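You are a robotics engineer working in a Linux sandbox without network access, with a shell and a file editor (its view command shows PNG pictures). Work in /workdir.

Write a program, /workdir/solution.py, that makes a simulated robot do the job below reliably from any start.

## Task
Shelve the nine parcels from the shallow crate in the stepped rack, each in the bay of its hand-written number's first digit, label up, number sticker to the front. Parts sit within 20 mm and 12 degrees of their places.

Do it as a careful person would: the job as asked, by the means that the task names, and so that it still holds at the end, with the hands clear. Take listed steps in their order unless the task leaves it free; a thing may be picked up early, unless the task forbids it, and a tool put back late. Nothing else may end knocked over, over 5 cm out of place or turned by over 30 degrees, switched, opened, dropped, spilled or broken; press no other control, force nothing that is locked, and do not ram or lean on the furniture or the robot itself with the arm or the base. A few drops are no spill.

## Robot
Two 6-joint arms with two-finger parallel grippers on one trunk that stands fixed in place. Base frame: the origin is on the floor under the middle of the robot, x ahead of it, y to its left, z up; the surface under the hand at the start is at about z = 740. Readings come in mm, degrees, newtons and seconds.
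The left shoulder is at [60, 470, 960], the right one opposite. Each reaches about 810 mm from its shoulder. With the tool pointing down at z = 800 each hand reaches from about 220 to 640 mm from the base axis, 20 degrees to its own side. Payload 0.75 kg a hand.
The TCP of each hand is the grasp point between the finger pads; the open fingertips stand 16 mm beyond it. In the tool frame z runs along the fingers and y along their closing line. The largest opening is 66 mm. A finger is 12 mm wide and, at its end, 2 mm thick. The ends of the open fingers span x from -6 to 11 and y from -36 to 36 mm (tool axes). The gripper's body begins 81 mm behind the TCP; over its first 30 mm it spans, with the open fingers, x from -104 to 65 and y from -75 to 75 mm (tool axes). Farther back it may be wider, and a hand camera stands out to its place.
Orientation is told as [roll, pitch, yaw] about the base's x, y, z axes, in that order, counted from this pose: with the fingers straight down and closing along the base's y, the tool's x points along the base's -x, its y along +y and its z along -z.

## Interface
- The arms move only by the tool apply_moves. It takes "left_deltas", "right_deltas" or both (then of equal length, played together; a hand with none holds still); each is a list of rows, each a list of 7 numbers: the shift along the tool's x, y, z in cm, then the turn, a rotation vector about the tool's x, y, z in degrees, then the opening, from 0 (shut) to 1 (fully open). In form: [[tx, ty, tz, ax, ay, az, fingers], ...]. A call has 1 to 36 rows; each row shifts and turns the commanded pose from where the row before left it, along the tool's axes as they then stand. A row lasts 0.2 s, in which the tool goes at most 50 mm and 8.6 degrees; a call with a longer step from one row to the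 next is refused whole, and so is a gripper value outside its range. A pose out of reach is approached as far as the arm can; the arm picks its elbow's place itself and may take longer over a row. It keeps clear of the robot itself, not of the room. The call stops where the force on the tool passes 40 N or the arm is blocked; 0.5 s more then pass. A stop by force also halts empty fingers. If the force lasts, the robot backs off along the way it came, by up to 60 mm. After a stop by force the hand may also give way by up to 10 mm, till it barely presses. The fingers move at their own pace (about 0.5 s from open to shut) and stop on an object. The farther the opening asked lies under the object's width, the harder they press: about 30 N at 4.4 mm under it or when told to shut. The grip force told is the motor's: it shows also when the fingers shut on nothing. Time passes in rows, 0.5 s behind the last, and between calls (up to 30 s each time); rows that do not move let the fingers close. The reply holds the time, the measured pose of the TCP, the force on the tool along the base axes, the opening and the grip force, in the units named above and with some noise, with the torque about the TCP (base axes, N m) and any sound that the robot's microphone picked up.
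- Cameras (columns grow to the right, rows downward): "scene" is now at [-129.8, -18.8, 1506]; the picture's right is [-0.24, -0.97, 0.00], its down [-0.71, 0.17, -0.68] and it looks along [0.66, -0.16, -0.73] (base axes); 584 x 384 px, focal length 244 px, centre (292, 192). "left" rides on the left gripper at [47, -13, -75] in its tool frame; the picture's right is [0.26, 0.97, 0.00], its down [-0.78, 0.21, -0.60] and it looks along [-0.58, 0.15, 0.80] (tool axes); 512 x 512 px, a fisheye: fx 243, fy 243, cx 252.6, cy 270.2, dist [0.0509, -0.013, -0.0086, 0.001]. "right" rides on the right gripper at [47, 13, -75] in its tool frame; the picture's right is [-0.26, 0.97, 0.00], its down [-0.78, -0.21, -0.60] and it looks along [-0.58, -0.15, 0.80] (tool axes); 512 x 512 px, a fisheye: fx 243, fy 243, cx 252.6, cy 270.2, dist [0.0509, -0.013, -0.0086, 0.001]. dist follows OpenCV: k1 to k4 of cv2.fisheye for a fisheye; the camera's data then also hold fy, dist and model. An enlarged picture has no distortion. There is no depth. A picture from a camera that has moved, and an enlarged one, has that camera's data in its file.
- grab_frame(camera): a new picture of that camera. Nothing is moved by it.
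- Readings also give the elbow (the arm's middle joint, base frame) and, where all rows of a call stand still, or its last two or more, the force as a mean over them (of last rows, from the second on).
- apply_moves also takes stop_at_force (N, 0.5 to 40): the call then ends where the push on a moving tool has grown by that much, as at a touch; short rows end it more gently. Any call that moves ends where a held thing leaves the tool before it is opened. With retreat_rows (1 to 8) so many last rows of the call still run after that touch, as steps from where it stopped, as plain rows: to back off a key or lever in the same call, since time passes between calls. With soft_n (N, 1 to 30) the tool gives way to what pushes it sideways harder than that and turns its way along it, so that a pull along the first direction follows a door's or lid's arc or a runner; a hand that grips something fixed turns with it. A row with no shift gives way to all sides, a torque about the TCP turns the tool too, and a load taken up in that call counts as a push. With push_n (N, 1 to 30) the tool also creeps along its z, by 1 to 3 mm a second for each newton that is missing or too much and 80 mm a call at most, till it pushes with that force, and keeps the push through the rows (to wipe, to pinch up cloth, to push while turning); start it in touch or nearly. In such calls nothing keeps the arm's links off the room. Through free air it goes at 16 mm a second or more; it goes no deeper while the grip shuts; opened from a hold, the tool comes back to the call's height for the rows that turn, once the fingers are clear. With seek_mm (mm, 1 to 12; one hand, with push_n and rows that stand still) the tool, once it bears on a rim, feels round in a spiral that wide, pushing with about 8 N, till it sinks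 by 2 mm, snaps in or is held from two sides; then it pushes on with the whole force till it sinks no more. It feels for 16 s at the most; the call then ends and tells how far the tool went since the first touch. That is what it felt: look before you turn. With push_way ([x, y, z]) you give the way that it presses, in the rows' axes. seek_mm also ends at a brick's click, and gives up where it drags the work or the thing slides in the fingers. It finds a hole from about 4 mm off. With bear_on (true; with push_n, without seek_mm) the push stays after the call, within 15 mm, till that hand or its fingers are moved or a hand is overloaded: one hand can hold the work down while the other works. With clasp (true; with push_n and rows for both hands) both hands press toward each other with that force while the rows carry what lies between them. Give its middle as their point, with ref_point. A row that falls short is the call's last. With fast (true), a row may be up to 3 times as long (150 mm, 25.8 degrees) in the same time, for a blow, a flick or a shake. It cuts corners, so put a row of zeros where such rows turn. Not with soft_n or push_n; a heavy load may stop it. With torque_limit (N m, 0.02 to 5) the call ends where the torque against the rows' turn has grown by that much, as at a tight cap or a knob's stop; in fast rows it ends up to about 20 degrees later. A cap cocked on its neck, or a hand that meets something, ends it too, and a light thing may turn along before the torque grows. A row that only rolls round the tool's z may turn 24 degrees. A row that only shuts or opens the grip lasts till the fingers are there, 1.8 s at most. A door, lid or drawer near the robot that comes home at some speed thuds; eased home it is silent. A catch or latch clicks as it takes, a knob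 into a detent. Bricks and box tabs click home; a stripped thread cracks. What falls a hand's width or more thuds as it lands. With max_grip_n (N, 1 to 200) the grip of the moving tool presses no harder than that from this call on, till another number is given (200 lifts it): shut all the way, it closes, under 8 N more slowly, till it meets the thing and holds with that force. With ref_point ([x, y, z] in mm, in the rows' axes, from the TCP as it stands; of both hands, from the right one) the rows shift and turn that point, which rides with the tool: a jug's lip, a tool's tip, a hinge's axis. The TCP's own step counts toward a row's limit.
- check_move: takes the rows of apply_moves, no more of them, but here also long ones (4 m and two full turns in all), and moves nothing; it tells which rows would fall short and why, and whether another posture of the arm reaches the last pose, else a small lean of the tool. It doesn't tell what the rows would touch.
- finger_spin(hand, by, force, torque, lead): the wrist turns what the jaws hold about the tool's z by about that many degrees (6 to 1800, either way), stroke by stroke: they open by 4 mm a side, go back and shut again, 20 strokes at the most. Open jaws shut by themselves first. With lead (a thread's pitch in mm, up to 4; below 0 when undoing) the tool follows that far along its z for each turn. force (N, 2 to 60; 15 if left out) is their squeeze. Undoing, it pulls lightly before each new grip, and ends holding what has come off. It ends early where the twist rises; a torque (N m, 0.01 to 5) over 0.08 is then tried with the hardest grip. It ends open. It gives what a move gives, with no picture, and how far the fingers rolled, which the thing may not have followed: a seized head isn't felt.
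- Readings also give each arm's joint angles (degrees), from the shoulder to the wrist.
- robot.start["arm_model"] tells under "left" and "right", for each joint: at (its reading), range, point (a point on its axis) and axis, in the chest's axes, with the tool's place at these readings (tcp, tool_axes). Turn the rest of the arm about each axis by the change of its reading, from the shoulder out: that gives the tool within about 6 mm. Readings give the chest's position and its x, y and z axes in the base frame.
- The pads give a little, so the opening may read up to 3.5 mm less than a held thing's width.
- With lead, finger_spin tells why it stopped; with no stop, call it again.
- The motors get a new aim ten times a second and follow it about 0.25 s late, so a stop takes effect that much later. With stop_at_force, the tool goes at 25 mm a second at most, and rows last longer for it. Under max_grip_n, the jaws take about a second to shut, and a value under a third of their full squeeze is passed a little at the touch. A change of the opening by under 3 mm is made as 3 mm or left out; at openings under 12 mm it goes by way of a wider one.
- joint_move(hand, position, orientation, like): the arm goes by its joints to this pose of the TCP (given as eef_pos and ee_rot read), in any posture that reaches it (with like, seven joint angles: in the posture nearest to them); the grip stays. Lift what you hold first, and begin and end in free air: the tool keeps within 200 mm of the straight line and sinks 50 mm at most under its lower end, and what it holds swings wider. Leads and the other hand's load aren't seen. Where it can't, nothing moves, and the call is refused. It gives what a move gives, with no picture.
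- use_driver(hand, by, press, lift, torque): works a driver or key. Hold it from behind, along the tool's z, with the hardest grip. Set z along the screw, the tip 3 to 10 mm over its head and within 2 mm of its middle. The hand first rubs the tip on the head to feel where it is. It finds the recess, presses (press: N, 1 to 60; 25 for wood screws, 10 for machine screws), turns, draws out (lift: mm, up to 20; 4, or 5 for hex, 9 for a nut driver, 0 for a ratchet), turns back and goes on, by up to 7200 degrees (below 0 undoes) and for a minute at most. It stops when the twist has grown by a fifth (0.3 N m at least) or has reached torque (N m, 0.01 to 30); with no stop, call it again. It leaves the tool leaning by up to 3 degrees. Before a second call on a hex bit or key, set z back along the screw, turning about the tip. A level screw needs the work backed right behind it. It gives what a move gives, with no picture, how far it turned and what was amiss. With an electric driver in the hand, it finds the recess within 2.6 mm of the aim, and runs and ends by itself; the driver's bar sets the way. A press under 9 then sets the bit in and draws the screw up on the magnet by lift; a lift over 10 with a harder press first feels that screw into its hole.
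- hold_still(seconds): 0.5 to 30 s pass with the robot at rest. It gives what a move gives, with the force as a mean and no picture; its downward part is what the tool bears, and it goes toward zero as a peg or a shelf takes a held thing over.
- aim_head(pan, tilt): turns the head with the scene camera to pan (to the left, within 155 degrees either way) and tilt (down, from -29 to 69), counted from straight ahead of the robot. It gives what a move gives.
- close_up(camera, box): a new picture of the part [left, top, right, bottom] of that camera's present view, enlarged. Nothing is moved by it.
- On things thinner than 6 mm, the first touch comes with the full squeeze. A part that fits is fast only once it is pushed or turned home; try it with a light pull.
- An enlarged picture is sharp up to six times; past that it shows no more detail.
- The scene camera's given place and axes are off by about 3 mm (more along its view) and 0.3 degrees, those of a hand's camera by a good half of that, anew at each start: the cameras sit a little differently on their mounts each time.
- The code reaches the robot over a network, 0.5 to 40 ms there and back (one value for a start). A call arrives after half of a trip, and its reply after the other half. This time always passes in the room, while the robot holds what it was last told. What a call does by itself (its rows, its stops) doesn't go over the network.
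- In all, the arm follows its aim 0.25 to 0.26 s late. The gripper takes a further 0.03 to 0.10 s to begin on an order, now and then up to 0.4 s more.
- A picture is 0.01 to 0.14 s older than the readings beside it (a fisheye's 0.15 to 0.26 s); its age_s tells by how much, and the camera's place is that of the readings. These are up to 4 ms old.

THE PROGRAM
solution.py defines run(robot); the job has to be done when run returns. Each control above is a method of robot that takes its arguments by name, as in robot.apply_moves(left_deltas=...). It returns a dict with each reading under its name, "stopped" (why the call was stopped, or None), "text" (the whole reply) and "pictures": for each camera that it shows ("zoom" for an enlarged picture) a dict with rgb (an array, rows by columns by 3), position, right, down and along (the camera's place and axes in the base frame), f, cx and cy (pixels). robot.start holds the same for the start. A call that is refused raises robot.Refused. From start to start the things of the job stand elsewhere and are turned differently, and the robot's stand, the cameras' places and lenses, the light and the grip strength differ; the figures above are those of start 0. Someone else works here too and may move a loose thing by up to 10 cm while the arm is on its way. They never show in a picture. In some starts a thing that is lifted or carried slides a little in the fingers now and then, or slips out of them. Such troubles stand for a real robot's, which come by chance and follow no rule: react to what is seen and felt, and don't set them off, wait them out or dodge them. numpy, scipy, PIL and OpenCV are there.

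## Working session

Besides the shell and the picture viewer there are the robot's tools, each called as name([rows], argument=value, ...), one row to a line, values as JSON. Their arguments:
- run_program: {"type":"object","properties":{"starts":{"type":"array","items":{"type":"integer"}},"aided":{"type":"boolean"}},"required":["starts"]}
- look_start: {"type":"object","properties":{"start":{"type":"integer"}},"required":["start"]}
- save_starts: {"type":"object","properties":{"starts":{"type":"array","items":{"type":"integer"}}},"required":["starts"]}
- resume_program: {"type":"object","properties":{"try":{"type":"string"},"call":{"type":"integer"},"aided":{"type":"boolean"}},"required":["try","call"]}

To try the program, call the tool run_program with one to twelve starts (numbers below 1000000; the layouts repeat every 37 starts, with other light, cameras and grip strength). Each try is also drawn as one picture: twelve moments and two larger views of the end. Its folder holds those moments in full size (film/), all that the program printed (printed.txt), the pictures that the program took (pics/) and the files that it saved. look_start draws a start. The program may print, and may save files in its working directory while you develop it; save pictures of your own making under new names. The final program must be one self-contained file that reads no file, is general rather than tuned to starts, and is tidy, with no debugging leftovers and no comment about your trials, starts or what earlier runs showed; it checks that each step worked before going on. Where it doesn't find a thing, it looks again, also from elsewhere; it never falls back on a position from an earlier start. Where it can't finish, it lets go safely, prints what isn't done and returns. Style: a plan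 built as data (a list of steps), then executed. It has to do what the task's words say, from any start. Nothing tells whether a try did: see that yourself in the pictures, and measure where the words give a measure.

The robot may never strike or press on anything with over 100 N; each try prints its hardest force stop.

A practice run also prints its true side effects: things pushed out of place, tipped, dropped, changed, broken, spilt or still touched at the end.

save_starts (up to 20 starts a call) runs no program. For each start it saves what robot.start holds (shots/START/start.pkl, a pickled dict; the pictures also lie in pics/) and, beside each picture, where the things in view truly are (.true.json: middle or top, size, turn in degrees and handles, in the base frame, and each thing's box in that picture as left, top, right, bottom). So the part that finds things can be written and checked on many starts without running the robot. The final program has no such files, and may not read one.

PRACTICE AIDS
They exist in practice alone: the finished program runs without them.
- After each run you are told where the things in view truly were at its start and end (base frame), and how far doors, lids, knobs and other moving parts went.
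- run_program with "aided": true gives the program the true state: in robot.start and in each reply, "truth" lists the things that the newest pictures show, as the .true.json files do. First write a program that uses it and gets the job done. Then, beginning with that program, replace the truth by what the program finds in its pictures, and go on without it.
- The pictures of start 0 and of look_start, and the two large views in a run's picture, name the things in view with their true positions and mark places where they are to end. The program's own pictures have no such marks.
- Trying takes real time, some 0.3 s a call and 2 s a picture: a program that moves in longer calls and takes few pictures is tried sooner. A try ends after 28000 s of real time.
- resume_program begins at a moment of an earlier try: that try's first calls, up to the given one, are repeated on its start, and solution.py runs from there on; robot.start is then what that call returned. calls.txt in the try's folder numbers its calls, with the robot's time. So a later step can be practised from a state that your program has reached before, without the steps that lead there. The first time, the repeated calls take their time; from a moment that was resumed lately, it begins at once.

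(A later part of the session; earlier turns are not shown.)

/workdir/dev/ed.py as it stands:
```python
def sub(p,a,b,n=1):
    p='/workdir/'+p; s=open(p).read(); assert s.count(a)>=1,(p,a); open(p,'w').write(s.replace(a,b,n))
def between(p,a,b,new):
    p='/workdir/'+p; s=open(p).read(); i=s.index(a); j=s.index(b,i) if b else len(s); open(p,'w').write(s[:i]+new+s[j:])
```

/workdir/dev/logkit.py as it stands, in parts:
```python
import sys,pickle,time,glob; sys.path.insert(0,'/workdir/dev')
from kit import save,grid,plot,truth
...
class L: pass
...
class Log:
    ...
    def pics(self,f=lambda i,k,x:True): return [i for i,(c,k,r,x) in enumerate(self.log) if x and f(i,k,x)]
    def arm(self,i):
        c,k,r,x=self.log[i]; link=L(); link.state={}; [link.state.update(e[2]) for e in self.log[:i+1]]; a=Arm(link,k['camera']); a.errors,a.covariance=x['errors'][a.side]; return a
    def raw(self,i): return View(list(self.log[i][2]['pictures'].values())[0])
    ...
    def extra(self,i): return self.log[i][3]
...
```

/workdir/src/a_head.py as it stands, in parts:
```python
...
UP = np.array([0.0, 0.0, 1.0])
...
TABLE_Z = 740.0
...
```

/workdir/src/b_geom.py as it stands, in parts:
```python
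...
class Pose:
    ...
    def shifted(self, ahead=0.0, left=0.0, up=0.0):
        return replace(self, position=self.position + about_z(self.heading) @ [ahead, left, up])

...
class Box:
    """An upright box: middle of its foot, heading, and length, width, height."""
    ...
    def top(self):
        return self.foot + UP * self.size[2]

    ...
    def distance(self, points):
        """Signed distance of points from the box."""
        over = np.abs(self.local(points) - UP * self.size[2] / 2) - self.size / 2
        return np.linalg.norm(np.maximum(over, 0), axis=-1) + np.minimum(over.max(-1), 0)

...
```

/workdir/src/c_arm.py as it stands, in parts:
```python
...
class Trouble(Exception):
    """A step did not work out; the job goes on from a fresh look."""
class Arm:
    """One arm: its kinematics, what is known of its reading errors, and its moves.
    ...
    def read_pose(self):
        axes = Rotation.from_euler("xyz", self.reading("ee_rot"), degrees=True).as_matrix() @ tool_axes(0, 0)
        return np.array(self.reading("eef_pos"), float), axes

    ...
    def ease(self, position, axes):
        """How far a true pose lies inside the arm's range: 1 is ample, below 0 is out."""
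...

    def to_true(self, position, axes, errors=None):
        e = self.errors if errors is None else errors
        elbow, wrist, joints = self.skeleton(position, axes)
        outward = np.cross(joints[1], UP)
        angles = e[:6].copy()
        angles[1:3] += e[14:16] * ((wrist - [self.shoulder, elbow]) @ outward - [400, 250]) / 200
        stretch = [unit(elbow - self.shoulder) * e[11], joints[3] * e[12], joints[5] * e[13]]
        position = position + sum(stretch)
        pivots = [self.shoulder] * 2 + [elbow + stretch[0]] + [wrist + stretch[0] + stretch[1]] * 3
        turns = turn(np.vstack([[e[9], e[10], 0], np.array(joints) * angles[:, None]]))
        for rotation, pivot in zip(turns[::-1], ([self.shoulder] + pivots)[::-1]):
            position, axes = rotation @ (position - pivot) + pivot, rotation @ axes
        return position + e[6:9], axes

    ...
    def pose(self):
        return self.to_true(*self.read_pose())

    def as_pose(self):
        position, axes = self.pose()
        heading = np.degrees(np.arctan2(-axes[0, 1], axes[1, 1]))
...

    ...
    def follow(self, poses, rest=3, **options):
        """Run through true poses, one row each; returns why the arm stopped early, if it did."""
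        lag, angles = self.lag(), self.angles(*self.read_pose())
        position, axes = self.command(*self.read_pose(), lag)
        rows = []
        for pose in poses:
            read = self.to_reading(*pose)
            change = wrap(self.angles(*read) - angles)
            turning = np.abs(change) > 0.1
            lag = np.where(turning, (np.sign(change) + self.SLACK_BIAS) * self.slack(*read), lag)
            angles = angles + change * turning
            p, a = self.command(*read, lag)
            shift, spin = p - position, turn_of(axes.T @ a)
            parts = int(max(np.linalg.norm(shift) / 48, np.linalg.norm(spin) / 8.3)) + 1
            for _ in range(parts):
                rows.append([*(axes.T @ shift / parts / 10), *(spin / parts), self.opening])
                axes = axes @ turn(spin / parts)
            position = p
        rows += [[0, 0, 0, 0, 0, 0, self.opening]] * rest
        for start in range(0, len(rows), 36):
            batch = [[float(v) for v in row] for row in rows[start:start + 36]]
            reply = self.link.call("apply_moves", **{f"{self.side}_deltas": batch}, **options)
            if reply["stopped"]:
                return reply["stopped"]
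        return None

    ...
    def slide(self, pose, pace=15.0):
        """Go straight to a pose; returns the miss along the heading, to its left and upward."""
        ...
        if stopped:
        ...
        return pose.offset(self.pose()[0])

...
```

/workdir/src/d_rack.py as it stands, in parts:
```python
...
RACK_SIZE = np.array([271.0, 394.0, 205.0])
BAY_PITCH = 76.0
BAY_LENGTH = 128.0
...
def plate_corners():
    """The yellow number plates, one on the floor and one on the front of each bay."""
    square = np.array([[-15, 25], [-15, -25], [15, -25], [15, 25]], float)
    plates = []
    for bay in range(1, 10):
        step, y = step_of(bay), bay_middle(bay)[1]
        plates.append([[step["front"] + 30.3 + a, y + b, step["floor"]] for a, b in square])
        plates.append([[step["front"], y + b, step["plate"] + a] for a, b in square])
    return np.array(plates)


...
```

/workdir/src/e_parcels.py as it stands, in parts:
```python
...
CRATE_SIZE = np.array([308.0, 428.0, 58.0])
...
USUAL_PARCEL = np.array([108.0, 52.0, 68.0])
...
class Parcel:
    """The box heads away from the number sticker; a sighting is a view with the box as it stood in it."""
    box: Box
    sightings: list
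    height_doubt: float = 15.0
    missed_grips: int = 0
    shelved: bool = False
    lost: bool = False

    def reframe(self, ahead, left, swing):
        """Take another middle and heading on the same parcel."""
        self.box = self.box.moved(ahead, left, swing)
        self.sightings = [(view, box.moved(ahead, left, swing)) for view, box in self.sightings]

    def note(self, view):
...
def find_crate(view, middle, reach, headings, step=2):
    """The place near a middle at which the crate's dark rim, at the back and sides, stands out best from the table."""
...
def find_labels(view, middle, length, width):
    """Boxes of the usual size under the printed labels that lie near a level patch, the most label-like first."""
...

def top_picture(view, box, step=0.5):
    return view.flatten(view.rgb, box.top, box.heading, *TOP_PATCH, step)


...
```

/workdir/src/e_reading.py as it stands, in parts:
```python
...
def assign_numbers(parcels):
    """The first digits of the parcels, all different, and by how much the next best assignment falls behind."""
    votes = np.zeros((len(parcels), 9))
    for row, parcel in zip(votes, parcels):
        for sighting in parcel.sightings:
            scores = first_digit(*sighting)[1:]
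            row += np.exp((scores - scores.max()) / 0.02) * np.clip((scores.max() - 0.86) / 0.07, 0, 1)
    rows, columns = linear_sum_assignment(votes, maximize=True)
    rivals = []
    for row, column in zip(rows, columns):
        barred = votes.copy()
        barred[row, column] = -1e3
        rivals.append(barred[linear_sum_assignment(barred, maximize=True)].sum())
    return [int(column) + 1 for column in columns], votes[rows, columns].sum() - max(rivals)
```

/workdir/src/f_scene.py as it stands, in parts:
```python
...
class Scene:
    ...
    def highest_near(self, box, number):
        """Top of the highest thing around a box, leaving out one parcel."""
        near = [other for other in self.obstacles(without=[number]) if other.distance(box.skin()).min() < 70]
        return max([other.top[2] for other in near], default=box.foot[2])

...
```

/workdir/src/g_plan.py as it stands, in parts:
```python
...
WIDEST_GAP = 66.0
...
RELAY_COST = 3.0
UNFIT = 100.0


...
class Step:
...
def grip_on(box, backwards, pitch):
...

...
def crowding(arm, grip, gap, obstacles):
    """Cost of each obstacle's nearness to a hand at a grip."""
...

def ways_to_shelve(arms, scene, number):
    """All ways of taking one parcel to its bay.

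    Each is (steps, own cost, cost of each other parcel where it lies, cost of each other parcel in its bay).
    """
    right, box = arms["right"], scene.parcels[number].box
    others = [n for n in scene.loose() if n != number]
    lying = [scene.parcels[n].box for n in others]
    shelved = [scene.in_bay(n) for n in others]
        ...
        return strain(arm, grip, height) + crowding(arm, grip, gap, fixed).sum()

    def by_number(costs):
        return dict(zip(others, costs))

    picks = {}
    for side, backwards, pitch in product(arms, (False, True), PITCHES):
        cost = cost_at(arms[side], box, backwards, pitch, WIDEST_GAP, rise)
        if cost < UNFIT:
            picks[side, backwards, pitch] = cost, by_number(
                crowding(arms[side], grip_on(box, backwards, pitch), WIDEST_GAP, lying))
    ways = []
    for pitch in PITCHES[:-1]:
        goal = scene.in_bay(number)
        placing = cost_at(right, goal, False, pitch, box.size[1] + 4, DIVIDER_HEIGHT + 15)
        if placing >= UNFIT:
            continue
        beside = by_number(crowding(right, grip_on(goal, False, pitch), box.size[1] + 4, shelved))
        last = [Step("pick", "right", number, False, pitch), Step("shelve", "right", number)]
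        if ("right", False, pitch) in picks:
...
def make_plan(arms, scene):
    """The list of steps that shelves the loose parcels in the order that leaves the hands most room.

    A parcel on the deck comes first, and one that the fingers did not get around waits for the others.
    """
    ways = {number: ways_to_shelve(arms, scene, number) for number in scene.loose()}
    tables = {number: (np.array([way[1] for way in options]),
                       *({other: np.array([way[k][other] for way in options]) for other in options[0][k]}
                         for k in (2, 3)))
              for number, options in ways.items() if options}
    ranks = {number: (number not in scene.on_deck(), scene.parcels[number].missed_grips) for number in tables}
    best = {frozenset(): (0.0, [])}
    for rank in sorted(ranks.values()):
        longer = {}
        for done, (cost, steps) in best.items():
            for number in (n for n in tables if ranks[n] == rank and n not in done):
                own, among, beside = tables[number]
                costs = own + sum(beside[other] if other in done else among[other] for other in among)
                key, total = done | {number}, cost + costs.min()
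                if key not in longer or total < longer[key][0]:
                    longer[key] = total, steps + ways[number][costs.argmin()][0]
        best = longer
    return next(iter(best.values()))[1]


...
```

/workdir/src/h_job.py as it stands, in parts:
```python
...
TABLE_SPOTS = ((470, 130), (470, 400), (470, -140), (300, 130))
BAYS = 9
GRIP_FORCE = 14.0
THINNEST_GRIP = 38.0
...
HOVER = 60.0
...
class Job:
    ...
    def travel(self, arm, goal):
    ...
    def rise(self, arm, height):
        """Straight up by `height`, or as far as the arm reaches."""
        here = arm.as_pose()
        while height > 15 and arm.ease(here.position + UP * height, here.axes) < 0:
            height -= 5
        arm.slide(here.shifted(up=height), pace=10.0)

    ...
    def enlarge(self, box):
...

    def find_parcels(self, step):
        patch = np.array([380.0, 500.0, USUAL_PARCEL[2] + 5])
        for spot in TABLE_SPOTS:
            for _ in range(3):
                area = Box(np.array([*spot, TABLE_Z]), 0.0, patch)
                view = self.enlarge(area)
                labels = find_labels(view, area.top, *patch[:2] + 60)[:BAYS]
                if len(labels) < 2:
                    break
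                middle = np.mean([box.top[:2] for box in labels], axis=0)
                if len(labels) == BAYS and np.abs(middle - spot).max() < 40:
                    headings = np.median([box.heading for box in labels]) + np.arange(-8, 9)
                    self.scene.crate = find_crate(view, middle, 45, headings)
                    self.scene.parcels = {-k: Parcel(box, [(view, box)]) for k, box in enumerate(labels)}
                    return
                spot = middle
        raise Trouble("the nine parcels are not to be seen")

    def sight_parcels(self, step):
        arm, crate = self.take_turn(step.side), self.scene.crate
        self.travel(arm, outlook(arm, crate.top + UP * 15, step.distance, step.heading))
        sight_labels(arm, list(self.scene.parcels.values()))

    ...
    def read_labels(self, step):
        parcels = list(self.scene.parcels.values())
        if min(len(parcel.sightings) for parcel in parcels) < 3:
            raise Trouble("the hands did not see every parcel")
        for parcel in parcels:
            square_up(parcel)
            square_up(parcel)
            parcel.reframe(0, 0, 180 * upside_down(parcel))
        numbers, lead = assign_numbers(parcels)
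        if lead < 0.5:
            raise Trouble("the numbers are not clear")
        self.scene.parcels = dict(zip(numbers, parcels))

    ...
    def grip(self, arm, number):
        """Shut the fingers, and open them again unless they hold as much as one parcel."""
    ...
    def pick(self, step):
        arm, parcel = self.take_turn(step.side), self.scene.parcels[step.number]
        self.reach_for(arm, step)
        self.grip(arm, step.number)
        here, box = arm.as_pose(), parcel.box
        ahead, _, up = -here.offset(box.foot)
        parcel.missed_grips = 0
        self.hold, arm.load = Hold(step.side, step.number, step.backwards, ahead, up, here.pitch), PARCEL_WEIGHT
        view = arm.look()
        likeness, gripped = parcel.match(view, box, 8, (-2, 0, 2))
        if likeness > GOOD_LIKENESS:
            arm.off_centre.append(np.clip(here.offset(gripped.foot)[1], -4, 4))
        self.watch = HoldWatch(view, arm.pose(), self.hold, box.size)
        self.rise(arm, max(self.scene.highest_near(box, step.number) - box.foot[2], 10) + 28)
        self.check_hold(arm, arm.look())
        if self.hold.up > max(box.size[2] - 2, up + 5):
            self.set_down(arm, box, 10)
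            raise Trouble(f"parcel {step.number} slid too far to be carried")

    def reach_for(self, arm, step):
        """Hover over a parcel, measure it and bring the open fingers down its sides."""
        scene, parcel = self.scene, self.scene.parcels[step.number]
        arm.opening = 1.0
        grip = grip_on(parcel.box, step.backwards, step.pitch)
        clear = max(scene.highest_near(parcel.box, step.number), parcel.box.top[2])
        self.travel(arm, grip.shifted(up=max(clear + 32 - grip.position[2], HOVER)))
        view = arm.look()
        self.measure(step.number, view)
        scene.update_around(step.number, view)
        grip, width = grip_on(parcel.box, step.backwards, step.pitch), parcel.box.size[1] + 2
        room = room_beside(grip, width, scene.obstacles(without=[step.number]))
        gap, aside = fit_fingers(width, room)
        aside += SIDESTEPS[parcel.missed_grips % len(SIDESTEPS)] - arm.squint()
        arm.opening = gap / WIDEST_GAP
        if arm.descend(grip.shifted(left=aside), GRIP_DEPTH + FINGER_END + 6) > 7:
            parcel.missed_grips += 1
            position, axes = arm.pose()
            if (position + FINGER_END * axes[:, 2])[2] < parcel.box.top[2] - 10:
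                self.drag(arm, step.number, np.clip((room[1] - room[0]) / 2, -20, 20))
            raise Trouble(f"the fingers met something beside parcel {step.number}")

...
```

View /tmp/l.png

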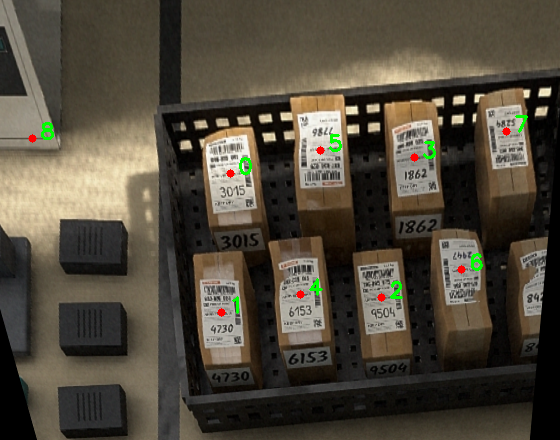

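```bash
cd /workdir/dev && cat > /tmp/e4.py <<'EOF'
import sys; sys.path.insert(0,'/workdir/dev')
from ed import sub, between
# arm
sub('src/c_arm.py','''    def to_true(self, position''','''    def above(self, pose, height, least):
        """The pose `height` above another, or as near to that as the arm reaches."""
        while height > least and self.ease(pose.position + UP * height, pose.axes) < 0:
            height -= 5
        return pose.shifted(up=height)

    def to_true(self, position''')
sub('src/c_arm.py','''        """Run through true poses, one row each; returns why the arm stopped early, if it did."""
''','''        """Run through true poses; returns why the arm stopped early, if it did.

        The straighter the elbow, the slower it is made to turn, as it would outrun the loaded shoulder.
        """
''')
sub('src/c_arm.py','''            angles = angles + change * turning
''','''            bending = abs(change[2]) / max(angles[2] + min(change[2], 0), 15)
            angles = angles + change * turning
''')
sub('src/c_arm.py','np.linalg.norm(spin) / 8.3)) + 1','np.linalg.norm(spin) / 8.3, bending / 0.14)) + 1')
between('src/h_job.py','''        """Straight up by `height`''','    # steps','''        arm.slide(arm.above(arm.as_pose(), height, 15), pace=10.0)

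''')
sub('src/h_job.py','self.travel(arm, grip.shifted(up=max(clear + 32 - grip.position[2], HOVER)))','self.travel(arm, arm.above(grip, max(clear + 32 - grip.position[2], HOVER), HOVER))')
sub('src/f_scene.py','''"""Top of the highest thing around a box, leaving out one parcel."""''','''"""Top of the highest thing around a box, leaving out one parcel and the rack's tall back."""''')
sub('src/f_scene.py','max([other.top[2] for other in near], default','max([other.top[2] for other in near if other.size[2] < RACK_SIZE[2]], default')
# tries
sub('src/e_parcels.py','    missed_grips: int = 0\n','    tries: list = field(default_factory=list)\n    missed_grips: int = 0\n')
sub('src/h_job.py','''        self.reach_for(arm, step)
''','''        parcel.tries.append(step)
        self.reach_for(arm, step)
''')
sub('src/g_plan.py','UNFIT = 100.0','UNFIT = 100.0\nMOST_TRIES = 14')
sub('src/g_plan.py','def ways_to_shelve','''def staleness(tries, side, backwards, pitch):
    """Cost of picking a parcel in a way that has been tried more than once."""
    alike = sum(1 + (step.pitch == pitch) for step in tries if (step.side, step.backwards) == (side, backwards))
    return 1.5 * max(alike - 2, 0)


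def ways_to_shelve''')
between('src/g_plan.py','''        if cost < UNFIT:
            picks''','    ways = []','''        if cost < UNFIT:
            among = by_number(crowding(arms[side], grip_on(box, backwards, pitch), WIDEST_GAP, lying))
            picks[side, backwards, pitch] = cost + staleness(scene.parcels[number].tries, side, backwards, pitch), among
''')
sub('src/g_plan.py','for number, options in ways.items() if options}','for number, options in ways.items() if options and len(scene.parcels[number].tries) < MOST_TRIES}')
# survey
between('src/h_job.py','    def find_parcels','    def sight_parcels','''    def find_parcels(self, step):
        """Search the table for a crate with nine labels in it, centring the picture on any labels that show."""
        patch = np.array([380.0, 500.0, USUAL_PARCEL[2] + 5])
        for spot in TABLE_SPOTS:
            for _ in range(3):
                area = Box(np.array([*spot, TABLE_Z]), 0.0, patch)
                view = self.enlarge(area)
                labels = huddled(find_labels(view, area.top, *patch[:2] + 60))[:BAYS]
                if len(labels) < 2:
                    break
                middle = np.mean([box.top[:2] for box in labels], axis=0)
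                if len(labels) == BAYS and np.abs(middle - spot).max() < 40:
                    crate = find_crate(view, middle, 44, np.median([box.heading for box in labels]) + np.arange(-8, 9))
                    if crate.distance([box.foot + UP * 25 for box in labels]).max() < -15:
                        self.scene.crate = crate
                        self.scene.parcels = {-k: Parcel(box, [(view, box)]) for k, box in enumerate(labels)}
                        return
                spot = middle
        raise Trouble("the nine parcels are not to be seen")

''')
sub('src/e_parcels.py','def top_picture','''def huddled(labels):
    """Those labels that lie near enough to the likeliest ones to share a crate with them."""
    tops = np.reshape([box.top for box in labels], (-1, 3))
    near = np.linalg.norm(tops[:, None] - tops[None, :6], axis=-1) < 360
    return [box for box, flags in zip(labels, near) if flags.all()] if near[:6].all() else labels


def top_picture''')
sub('src/h_job.py','''        if min(len(parcel.sightings) for parcel in parcels) < 3:
''','''        if any(len(parcel.sightings) < 3 or abs(parcel.box.size[2] - USUAL_PARCEL[2]) > 28 for parcel in parcels):
''')
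EOF
python /tmp/e4.py && between() { :; } && python - <<'EOF'
import sys; sys.path.insert(0,'/workdir/dev')
from ed import between
between('src/e_parcels.py','def huddled','def top_picture','''def huddled(labels):
    """Those labels that lie near enough to the middle of the likeliest ones to share a crate with them."""
    if not labels:
        return []
    middle = np.median([box.top for box in labels[:9]], axis=0)
    return [box for box in labels if np.linalg.norm(box.top - middle) < CRATE_SIZE[1] / 2 + 20]


''')
EOF
cat > t27.py <<'EOF'
from logkit import *
import re
# first-patch labels: distance from median, inside-crate margin, and height range over all surveys
far=[];ins=[]
for d in sorted(glob.glob('/workdir/runs/02[045]*/log.pkl')):
    run=d.split('/')[-2]; A=Log(run); i=A.pics(lambda i,k,x:x['step']['action']=='find_parcels')[-1]; v=A.raw(i)
    j=A.pics(lambda i,k,x:x['step']['action']=='sight_plates')[0]; B=[Box(**b) for b in A.extra(j)['boxes'].values()]
    tops=np.array([b.top for b in B]); m=np.median(tops,0); far.append(np.linalg.norm(tops-m,axis=1).max().round())
    c=find_crate(v,tops.mean(0),44,np.median([b.heading for b in B])+np.arange(-8,9)); ins.append(c.distance([b.foot+UP*25 for b in B]).max().round())
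print(far,ins,sep='\n')
H=[float(re.findall(r'[\d.]+',l)[-1]) for d in glob.glob('/workdir/runs/02*/trace.txt') for l in open(d) if 'BARS' in l]; print(np.sort(H)[[0,1,2,-2,-1]])
A=Log('025_start222'); link=L(); link.state={}; [link.state.update(e[2]) for e in A.log[:105]]; a=Arm(link,'right'); print(a.angles(*a.read_pose()))
EOF
python t27.py | sed 's/np.float64//g'; awk 'length>120{print FILENAME": "FNR": "length}' ../src/*.py
```

```text
[(193.0), (183.0), (194.0), (182.0), (190.0), (182.0), (187.0), (193.0), (186.0), (186.0), (178.0), (189.0), (178.0), (184.0), (189.0), (181.0), (186.0), (182.0), (193.0), (185.0), (183.0), (189.0), (177.0), (185.0), (192.0), (190.0), (179.0), (186.0), (190.0), (198.0), (187.0), (178.0), (191.0), (188.0), (291.0), (188.0)]
[(-28.0), (-28.0), (-28.0), (-28.0), (-28.0), (-28.0), (-28.0), (-28.0), (-28.0), (-28.0), (-28.0), (-28.0), (-28.0), (-28.0), (-28.0), (-28.0), (-28.0), (-28.0), (-28.0), (-28.0), (-28.0), (-28.0), (-28.0), (-28.0), (-28.0), (-28.0), (-28.0), (-28.0), (-28.0), (-28.0), (-28.0), (-28.0), (-28.0), (-28.0), (116.0), (-28.0)]
[18.1 54.7 55.4 86.  86.1]
[ 50.87  70.67  18.79 -25.74  65.85  56.18]
```

```bash
cd /workdir && python - <<'EOF'
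import sys; sys.path.insert(0,'/workdir/dev')
from ed import sub
sub('src/h_job.py','BAYS = 9\n','')
sub('src/d_rack.py','BAY_PITCH = 76.0','BAYS = 9\nBAY_PITCH = 76.0')
sub('src/d_rack.py','for bay in range(1, 10):','for bay in range(1, BAYS + 1):')
sub('src/e_parcels.py','labels[:9]','labels[:BAYS]')
sub('src/e_reading.py','np.zeros((len(parcels), 9))','np.zeros((len(parcels), BAYS))')
EOF
dev/build.sh dev/hook.py
```

```text
1750 solution.py
```

run_program(starts=[220,222,224,225,226,227])

```text
start 220: the program ran to its end; ended at 821 s after 450 calls; force stops 0; side effects: none; picture: runs/026_start220/film.png
truly, at the start (base frame, mm): small parcel middle [458.0, 62.0, 776.0], turned -96.0 degrees; small parcel middle [314.0, 39.0, 784.0], turned 87.0 degrees; small parcel middle [472.0, 249.0, 774.0], turned -94.0 degrees; small parcel middle [332.0, 280.0, 780.0], turned -96.0 degrees; small parcel middle [451.0, -32.0, 778.0], turned 87.0 degrees; small parcel middle [326.0, 199.0, 786.0], turned -94.0 degrees; small parcel middle [465.0, 155.0, 782.0], turned 84.0 degrees; small parcel middle [308.0, -41.0, 775.0], turned -93.0 degrees; small parcel middle [320.0, 119.0, 773.0], turned -94.0 degrees; stepped parcel rack middle [366.0, -325.0, 842.0], turned -90.0 degrees; shallow parcel crate middle [390.0, 114.0, 769.0], turned -94.0 degrees; battery cover middle [320.0, 445.0, 748.0], turned 3.0 degrees; battery cover middle [230.0, 445.0, 748.0], turned -3.0 degrees; battery cover middle [410.0, 445.0, 748.0], turned 1.0 degrees
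truly, at the end (base frame, mm): small parcel middle [297.0, -169.0, 811.0], turned -90.0 degrees; small parcel middle [297.0, -245.0, 819.0], turned -89.0 degrees; small parcel middle [298.0, -324.0, 809.0], turned -89.0 degrees; small parcel middle [296.0, -400.0, 815.0], turned -90.0 degrees; small parcel middle [299.0, -477.0, 813.0], turned -90.0 degrees; small parcel middle [435.0, -208.0, 886.0], turned -89.0 degrees; small parcel middle [436.0, -284.0, 882.0], turned -90.0 degrees; small parcel middle [438.0, -361.0, 875.0], turned -88.0 degrees; small parcel middle [437.0, -440.0, 873.0], turned -91.0 degrees; handheld scanner middle [281.0, 648.0, 751.0], turned -89.0 degrees; handheld scanner middle [281.0, 550.0, 751.0], turned -93.0 degrees; handheld scanner middle [281.0, 745.0, 751.0], turned -92.0 degrees; battery cover middle [320.0, 445.0, 748.0], turned 3.0 degrees; battery cover middle [230.0, 445.0, 748.0], turned -3.0 degrees; charging dock middle [445.0, 695.0, 761.0], turned -90.0 degrees; battery cover middle [410.0, 445.0, 748.0], turned 1.0 degrees
All nine parcels are shelved.

start 222: the program ran to its end; ended at 781 s after 420 calls; force stops 0; side effects: none; picture: runs/026_start222/film.png
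truly, at the start (base frame, mm): small parcel middle [547.0, -5.0, 776.0], turned -86.0 degrees; small parcel middle [410.0, -53.0, 784.0], turned 97.0 degrees; small parcel middle [528.0, 182.0, 774.0], turned -84.0 degrees; small parcel middle [385.0, 187.0, 780.0], turned -86.0 degrees; small parcel middle [557.0, -99.0, 778.0], turned 97.0 degrees; small parcel middle [393.0, 107.0, 786.0], turned -84.0 degrees; small parcel middle [538.0, 88.0, 782.0], turned 94.0 degrees; small parcel middle [418.0, -133.0, 775.0], turned -83.0 degrees; small parcel middle [401.0, 27.0, 773.0], turned -84.0 degrees; stepped parcel rack middle [366.0, -425.0, 842.0], turned -90.0 degrees; shallow parcel crate middle [472.0, 34.0, 769.0], turned -84.0 degrees; battery cover middle [320.0, 345.0, 748.0], turned 3.0 degrees; battery cover middle [230.0, 345.0, 748.0], turned -3.0 degrees; battery cover middle [410.0, 345.0, 748.0], turned 1.0 degrees
truly, at the end (base frame, mm): small parcel middle [298.0, -270.0, 811.0], turned -89.0 degrees; small parcel middle [300.0, -344.0, 819.0], turned -90.0 degrees; small parcel middle [301.0, -422.0, 809.0], turned -89.0 degrees; small parcel middle [301.0, -500.0, 815.0], turned -90.0 degrees; small parcel middle [297.0, -577.0, 813.0], turned -89.0 degrees; small parcel middle [440.0, -307.0, 886.0], turned -90.0 degrees; small parcel middle [433.0, -384.0, 882.0], turned -90.0 degrees; small parcel middle [434.0, -460.0, 875.0], turned -89.0 degrees; small parcel middle [438.0, -537.0, 873.0], turned -91.0 degrees; handheld scanner middle [281.0, 645.0, 751.0], turned -92.0 degrees; handheld scanner middle [281.0, 548.0, 751.0], turned -89.0 degrees; handheld scanner middle [281.0, 742.0, 751.0], turned -87.0 degrees; handheld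 scanner middle [281.0, 450.0, 751.0], turned -93.0 degrees; charging dock middle [445.0, 595.0, 761.0], turned -90.0 degrees; stepped parcel rack middle [366.0, -425.0, 842.0], turned -90.0 degrees; battery cover middle [320.0, 345.0, 748.0], turned 3.0 degrees
the fingers met something beside parcel 8
All nine parcels are shelved.

start 224: the program ran to its end; ended at 772 s after 429 calls; force stops 0; side effects: none; picture: runs/026_start224/film.png
truly, at the start (base frame, mm): small parcel middle [486.0, 36.0, 776.0], turned -104.0 degrees; small parcel middle [340.0, 33.0, 784.0], turned 79.0 degrees; small parcel middle [525.0, 220.0, 774.0], turned -102.0 degrees; small parcel middle [391.0, 269.0, 780.0], turned -104.0 degrees; small parcel middle [466.0, -56.0, 778.0], turned 79.0 degrees; small parcel middle [374.0, 191.0, 786.0], turned -102.0 degrees; small parcel middle [505.0, 128.0, 782.0], turned 76.0 degrees; small parcel middle [323.0, -45.0, 775.0], turned -101.0 degrees; small parcel middle [357.0, 112.0, 773.0], turned -102.0 degrees; shallow parcel crate middle [426.0, 97.0, 769.0], turned -102.0 degrees; stepped parcel rack middle [366.0, -375.0, 842.0], turned -90.0 degrees; battery cover middle [230.0, 395.0, 748.0], turned -3.0 degrees; battery cover middle [320.0, 395.0, 748.0], turned 3.0 degrees
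truly, at the end (base frame, mm): small parcel middle [295.0, -224.0, 811.0], turned -88.0 degrees; small parcel middle [301.0, -296.0, 819.0], turned -90.0 degrees; small parcel middle [301.0, -374.0, 809.0], turned -89.0 degrees; small parcel middle [299.0, -452.0, 815.0], turned -90.0 degrees; small parcel middle [300.0, -529.0, 813.0], turned -90.0 degrees; small parcel middle [436.0, -259.0, 886.0], turned -90.0 degrees; small parcel middle [434.0, -336.0, 882.0], turned -91.0 degrees; small parcel middle [435.0, -414.0, 875.0], turned -88.0 degrees; small parcel middle [435.0, -490.0, 873.0], turned -90.0 degrees; handheld scanner middle [281.0, 598.0, 751.0], turned -89.0 degrees; handheld scanner middle [281.0, 695.0, 751.0], turned -92.0 degrees; handheld scanner middle [281.0, 500.0, 751.0], turned -93.0 degrees; charging dock middle [445.0, 645.0, 761.0], turned -90.0 degrees; handheld scanner middle [281.0, 792.0, 751.0], turned -87.0 degrees; battery cover middle [320.0, 395.0, 748.0], turned 3.0 degrees; battery cover middle [230.0, 395.0, 748.0], turned -3.0 degrees
All nine parcels are shelved.

start 225: the program ran to its end; ended at 955 s after 513 calls; force stops 0; side effects: none; picture: runs/026_start225/film.png
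truly, at the start (base frame, mm): small parcel middle [515.0, 209.0, 776.0], turned -93.0 degrees; small parcel middle [372.0, 180.0, 784.0], turned 90.0 degrees; small parcel middle [522.0, 397.0, 774.0], turned -92.0 degrees; small parcel middle [381.0, 422.0, 780.0], turned -93.0 degrees; small parcel middle [512.0, 115.0, 778.0], turned 90.0 degrees; small parcel middle [378.0, 341.0, 786.0], turned -92.0 degrees; small parcel middle [519.0, 303.0, 782.0], turned 87.0 degrees; small parcel middle [369.0, 100.0, 775.0], turned -90.0 degrees; small parcel middle [375.0, 261.0, 773.0], turned -92.0 degrees; stepped parcel rack middle [466.0, -225.0, 842.0], turned -90.0 degrees; shallow parcel crate middle [446.0, 258.0, 769.0], turned -92.0 degrees
truly, at the end (base frame, mm): small parcel middle [397.0, -74.0, 811.0], turned -90.0 degrees; small parcel middle [396.0, -147.0, 819.0], turned -90.0 degrees; small parcel middle [396.0, -224.0, 809.0], turned -89.0 degrees; small parcel middle [397.0, -300.0, 815.0], turned -89.0 degrees; small parcel middle [388.0, -378.0, 816.0], turned -90.0 degrees; small parcel middle [535.0, -109.0, 886.0], turned -90.0 degrees; small parcel middle [534.0, -187.0, 882.0], turned -90.0 degrees; small parcel middle [534.0, -264.0, 875.0], turned -89.0 degrees; small parcel middle [534.0, -341.0, 873.0], turned -89.0 degrees; battery cover middle [330.0, 545.0, 748.0], turned -3.0 degrees; handheld scanner middle [381.0, 650.0, 751.0], turned -93.0 degrees; battery cover middle [420.0, 545.0, 748.0], turned 3.0 degrees; handheld scanner middle [381.0, 748.0, 751.0], turned -89.0 degrees; battery cover middle [510.0, 545.0, 748.0], turned 1.0 degrees; handheld scanner middle [381.0, 845.0, 751.0], turned -92.0 degrees
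All nine parcels are shelved.

start 226: the program ran to its end; ended at 774 s after 421 calls; force stops 0; side effects: none; picture: runs/026_start226/film.png
truly, at the start (base frame, mm): small parcel middle [555.0, -29.0, 776.0], turned -93.0 degrees; small parcel middle [412.0, -60.0, 784.0], turned 90.0 degrees; small parcel middle [558.0, 159.0, 774.0], turned -91.0 degrees; small parcel middle [417.0, 182.0, 780.0], turned -93.0 degrees; small parcel middle [553.0, -123.0, 778.0], turned 90.0 degrees; small parcel middle [415.0, 101.0, 786.0], turned -91.0 degrees; small parcel middle [557.0, 65.0, 782.0], turned 87.0 degrees; small parcel middle [411.0, -140.0, 775.0], turned -90.0 degrees; small parcel middle [414.0, 21.0, 773.0], turned -91.0 degrees; shallow parcel crate middle [485.0, 19.0, 769.0], turned -91.0 degrees; stepped parcel rack middle [466.0, -425.0, 842.0], turned -90.0 degrees; battery cover middle [330.0, 345.0, 748.0], turned -3.0 degrees; battery cover middle [420.0, 345.0, 748.0], turned 3.0 degrees; battery cover middle [510.0, 345.0, 748.0], turned 1.0 degrees; handheld scanner middle [381.0, 450.0, 751.0], turned -93.0 degrees; battery cover middle [600.0, 345.0, 748.0], turned -1.0 degrees
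truly, at the end (base frame, mm): small parcel middle [394.0, -273.0, 811.0], turned -90.0 degrees; small parcel middle [398.0, -348.0, 819.0], turned -90.0 degrees; small parcel middle [396.0, -427.0, 809.0], turned -88.0 degrees; small parcel middle [396.0, -502.0, 815.0], turned -91.0 degrees; small parcel middle [395.0, -580.0, 813.0], turned -90.0 degrees; small parcel middle [533.0, -308.0, 886.0], turned -91.0 degrees; small parcel middle [532.0, -387.0, 882.0], turned -89.0 degrees; small parcel middle [535.0, -465.0, 875.0], turned -89.0 degrees; small parcel middle [533.0, -541.0, 873.0], turned -89.0 degrees; handheld scanner middle [381.0, 645.0, 751.0], turned -92.0 degrees; handheld scanner middle [381.0, 548.0, 751.0], turned -89.0 degrees; handheld scanner middle [381.0, 742.0, 751.0], turned -87.0 degrees; handheld scanner middle [381.0, 450.0, 751.0], turned -93.0 degrees; battery cover middle [330.0, 345.0, 748.0], turned -3.0 degrees; charging dock middle [545.0, 595.0, 761.0], turned -90.0 degrees; battery cover middle [420.0, 345.0, 748.0], turned 3.0 degrees
All nine parcels are shelved.

start 227: the program ran to its end; ended at 919 s after 499 calls; force stops 0; side effects: none; picture: runs/026_start227/film.png
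truly, at the start (base frame, mm): small parcel middle [451.0, 135.0, 776.0], turned -88.0 degrees; small parcel middle [311.0, 93.0, 784.0], turned 95.0 degrees; small parcel middle [439.0, 323.0, 774.0], turned -86.0 degrees; small parcel middle [296.0, 334.0, 780.0], turned -88.0 degrees; small parcel middle [456.0, 41.0, 778.0], turned 95.0 degrees; small parcel middle [301.0, 253.0, 786.0], turned -86.0 degrees; small parcel middle [445.0, 229.0, 782.0], turned 92.0 degrees; small parcel middle [316.0, 12.0, 775.0], turned -85.0 degrees; small parcel middle [306.0, 173.0, 773.0], turned -86.0 degrees; battery cover middle [410.0, 495.0, 748.0], turned 1.0 degrees; battery cover middle [500.0, 495.0, 748.0], turned -1.0 degrees; battery cover middle [320.0, 495.0, 748.0], turned 3.0 degrees; stepped parcel rack middle [366.0, -275.0, 842.0], turned -90.0 degrees; shallow parcel crate middle [377.0, 177.0, 769.0], turned -86.0 degrees; battery cover middle [230.0, 495.0, 748.0], turned -3.0 degrees; handheld scanner middle [281.0, 600.0, 751.0], turned -93.0 degrees
truly, at the end (base frame, mm): small parcel middle [294.0, -121.0, 811.0], turned -89.0 degrees; small parcel middle [299.0, -197.0, 819.0], turned -90.0 degrees; small parcel middle [301.0, -272.0, 809.0], turned -90.0 degrees; small parcel middle [299.0, -346.0, 815.0], turned -90.0 degrees; small parcel middle [300.0, -425.0, 813.0], turned -89.0 degrees; small parcel middle [433.0, -159.0, 886.0], turned -90.0 degrees; small parcel middle [437.0, -234.0, 882.0], turned -90.0 degrees; small parcel middle [434.0, -312.0, 875.0], turned -89.0 degrees; small parcel middle [434.0, -388.0, 873.0], turned -90.0 degrees; handheld scanner middle [281.0, 600.0, 751.0], turned -93.0 degrees; handheld scanner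 middle [281.0, 698.0, 751.0], turned -89.0 degrees; battery cover middle [320.0, 495.0, 748.0], turned 3.0 degrees; battery cover middle [230.0, 495.0, 748.0], turned -3.0 degrees; battery cover middle [410.0, 495.0, 748.0], turned 1.0 degrees; handheld scanner middle [281.0, 795.0, 751.0], turned -92.0 degrees; charging dock middle [445.0, 745.0, 761.0], turned -90.0 degrees
parcel 3 is not where it was
All nine parcels are shelved.
```

```bash
cd /workdir && awk '/-- pick right 5/{f=1} f' runs/026_start225/trace.txt | grep -v "  miss\|SQUINT" | head -42 | cut -c1-125; python - <<'EOF'
import glob,re,numpy as np
S=[]
for d in sorted(glob.glob('/workdir/runs/02[456]*/trace.txt')):
    step=None
    for l in open(d):
        if l.startswith('--'): step=l.split()
        if 'LOCATE' in l and step[1]=='shelve': S.append([int(step[3])]+[float(x) for x in re.findall(r'-?\d+\.\d*',l)][1:4])
S=np.array(S); print(len(S),np.percentile(S[:,1],[0,1,5,50,95,99,100]),np.percentile(S[:,3],[0,1,5,50,95,99,100]))
EOF
```

```text
-- pick right 5 False 0 0.0 0.0
220 403.4 left 23  [ 329.1  468.9 1039.3] 0.2 -0.2 F [6.5, -0.9, 1.3] gap 53.6 0.0 
221 410.4 right 32  [ 89.5  -3.2 942.8] 179.8 0.2 F [-1.7, -10.0, -1.7] gap 66.0 0.0 
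222 grab_frame {'camera': 'right'}
      LOCATE 0.97 shift [-1.2 -5.1 -4. ] 0.0
      FIT_FINGERS (66.0, 0.0, array([34.4, 34.4]))
223 412.5 right 6  [ 90.    3.4 935.1] -179.8 0.1 F [-0.6, -9.4, -0.6] gap 66.0 0.0 
224 414.2 right 6  [ 91.3   4.6 932.1] -179.7 -0.3 F [-0.2, 1.5, 2.7] gap 66.0 0.0 
225 416.2 right 7  [ 91.1   5.1 909.6] -179.8 0.1 F [-0.7, 1.6, 2.5] gap 66.0 0.2 
226 417.9 right 6  [ 91.3   3.  897.7] 179.7 0.0 F [-0.5, 1.6, 3.2] gap 66.0 0.0 
227 419.6 right 6  [ 91.6   4.4 890.3] 179.8 0.0 F [0.0, 0.2, 2.1] gap 66.0 0.1 
228 421.4 right 6  [ 91.5   4.3 884.4] -180.0 0.1 F [0.0, 1.1, 3.1] gap 66.0 0.0 
229 424.1 right 6 {'max_grip_n': 14.0} [ 91.5   4.1 883.6] -180.0 0.1 F [0.1, 2.4, 2.6] gap 45.8 12.3 
230 grab_frame {'camera': 'right'}
231 426.1 right 7  [ 91.1   4.3 923.4] -179.7 0.2 F [0.4, 0.0, -5.7] gap 45.8 12.1 
232 grab_frame {'camera': 'right'}
      SLID 1.0 [0. 0. 0.] grip 14.8
-- shelve right 5 False 0.0 0.0 0.0
233 433.3 right 32  [ 379.5 -372.   959.6] 0.0 -0.1 F [8.1, 2.7, -0.9] gap 45.8 12.0 
234 close_up {'camera': 'scene', 'box': [289, 136, 421, 217]}
      FIT_RACK (array([-0. ,  0.4,  0. ]), np.float64(-0.0))
235 grab_frame {'camera': 'right'}
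      SIGHT_RACK 24
      SLID 0.93 [ 0.5  4.5 -3. ] grip 10.3
236 437.0 right 14  [ 395.3 -370.1  887.1] 0.2 -2.2 F [0.9, 0.9, 2.1] gap 45.8 12.4 
237 438.7 right 6  [ 394.2 -370.4  882.9] 0.2 -2.6 F [1.4, 0.0, 3.1] gap 45.8 11.6 
238 440.7 right 7  [ 394.9 -370.7  862.6] 0.1 -2.6 F [1.4, 0.9, 1.7] gap 45.8 11.5 
239 442.4 right 6  [ 394.4 -370.4  850.5] 0.0 -2.4 F [1.4, 0.5, 3.2] gap 45.8 12.1 
240 444.1 right 6  [ 395.7 -370.1  842.4] 0.2 -2.4 F [1.6, 0.6, 3.1] gap 45.8 11.9 
241 445.9 right 6  [ 397.2 -369.9  839.3] 0.2 -2.0 F [3.3, -0.2, 7.7] gap 45.8 11.6 
242 447.6 right 6  [ 397.6 -369.9  839.4] 0.2 -1.9 F [2.7, -0.3, 6.0] gap 45.8 11.6 
243 448.9 right 3  [ 398.3 -369.1  839.4] 0.1 -1.7 F [1.7, 0.8, 1.3] gap 53.6 0.1 
244 451.7 right 11  [ 397.8 -368.5  910.2] 0.2 -2.0 F [0.3, -0.8, -5.8] gap 53.6 0.1 
245 grab_frame {'camera': 'right'}
      LOCATE 0.88 shift [ 5.4 -0.6  0. ] 0.0
-- pick left 8 True 0 0.0 0.0
246 454.9 right 11  [ 327.8 -470.7 1036.9] 0.1 -0.2 F [1.1, 0.5, -4.8] gap 53.6 0.0 
247 461.9 left 32  [368.1 109.3 849.1] 178.6 0.5 F [-5.9, 7.4, -0.2] gap 65.8 0.1 
248 grab_frame {'camera': 'left'}
      LOCATE 0.96 shift [ 1.1 -1.2  0. ] 0.0
      FIT_FINGERS (66.0, -0.5, array([64.3, 16.1]))
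249 464.1 left 6  [369.3 106.  842. ] 177.9 -0.1 F [-5.0, 7.6, 1.5] gap 65.8 0.0 
268 [-1.9   -1.233 -0.095  2.3    6.43   8.833 10.3  ] [-6. -6. -4. -2.  0.  0.  0.]
```

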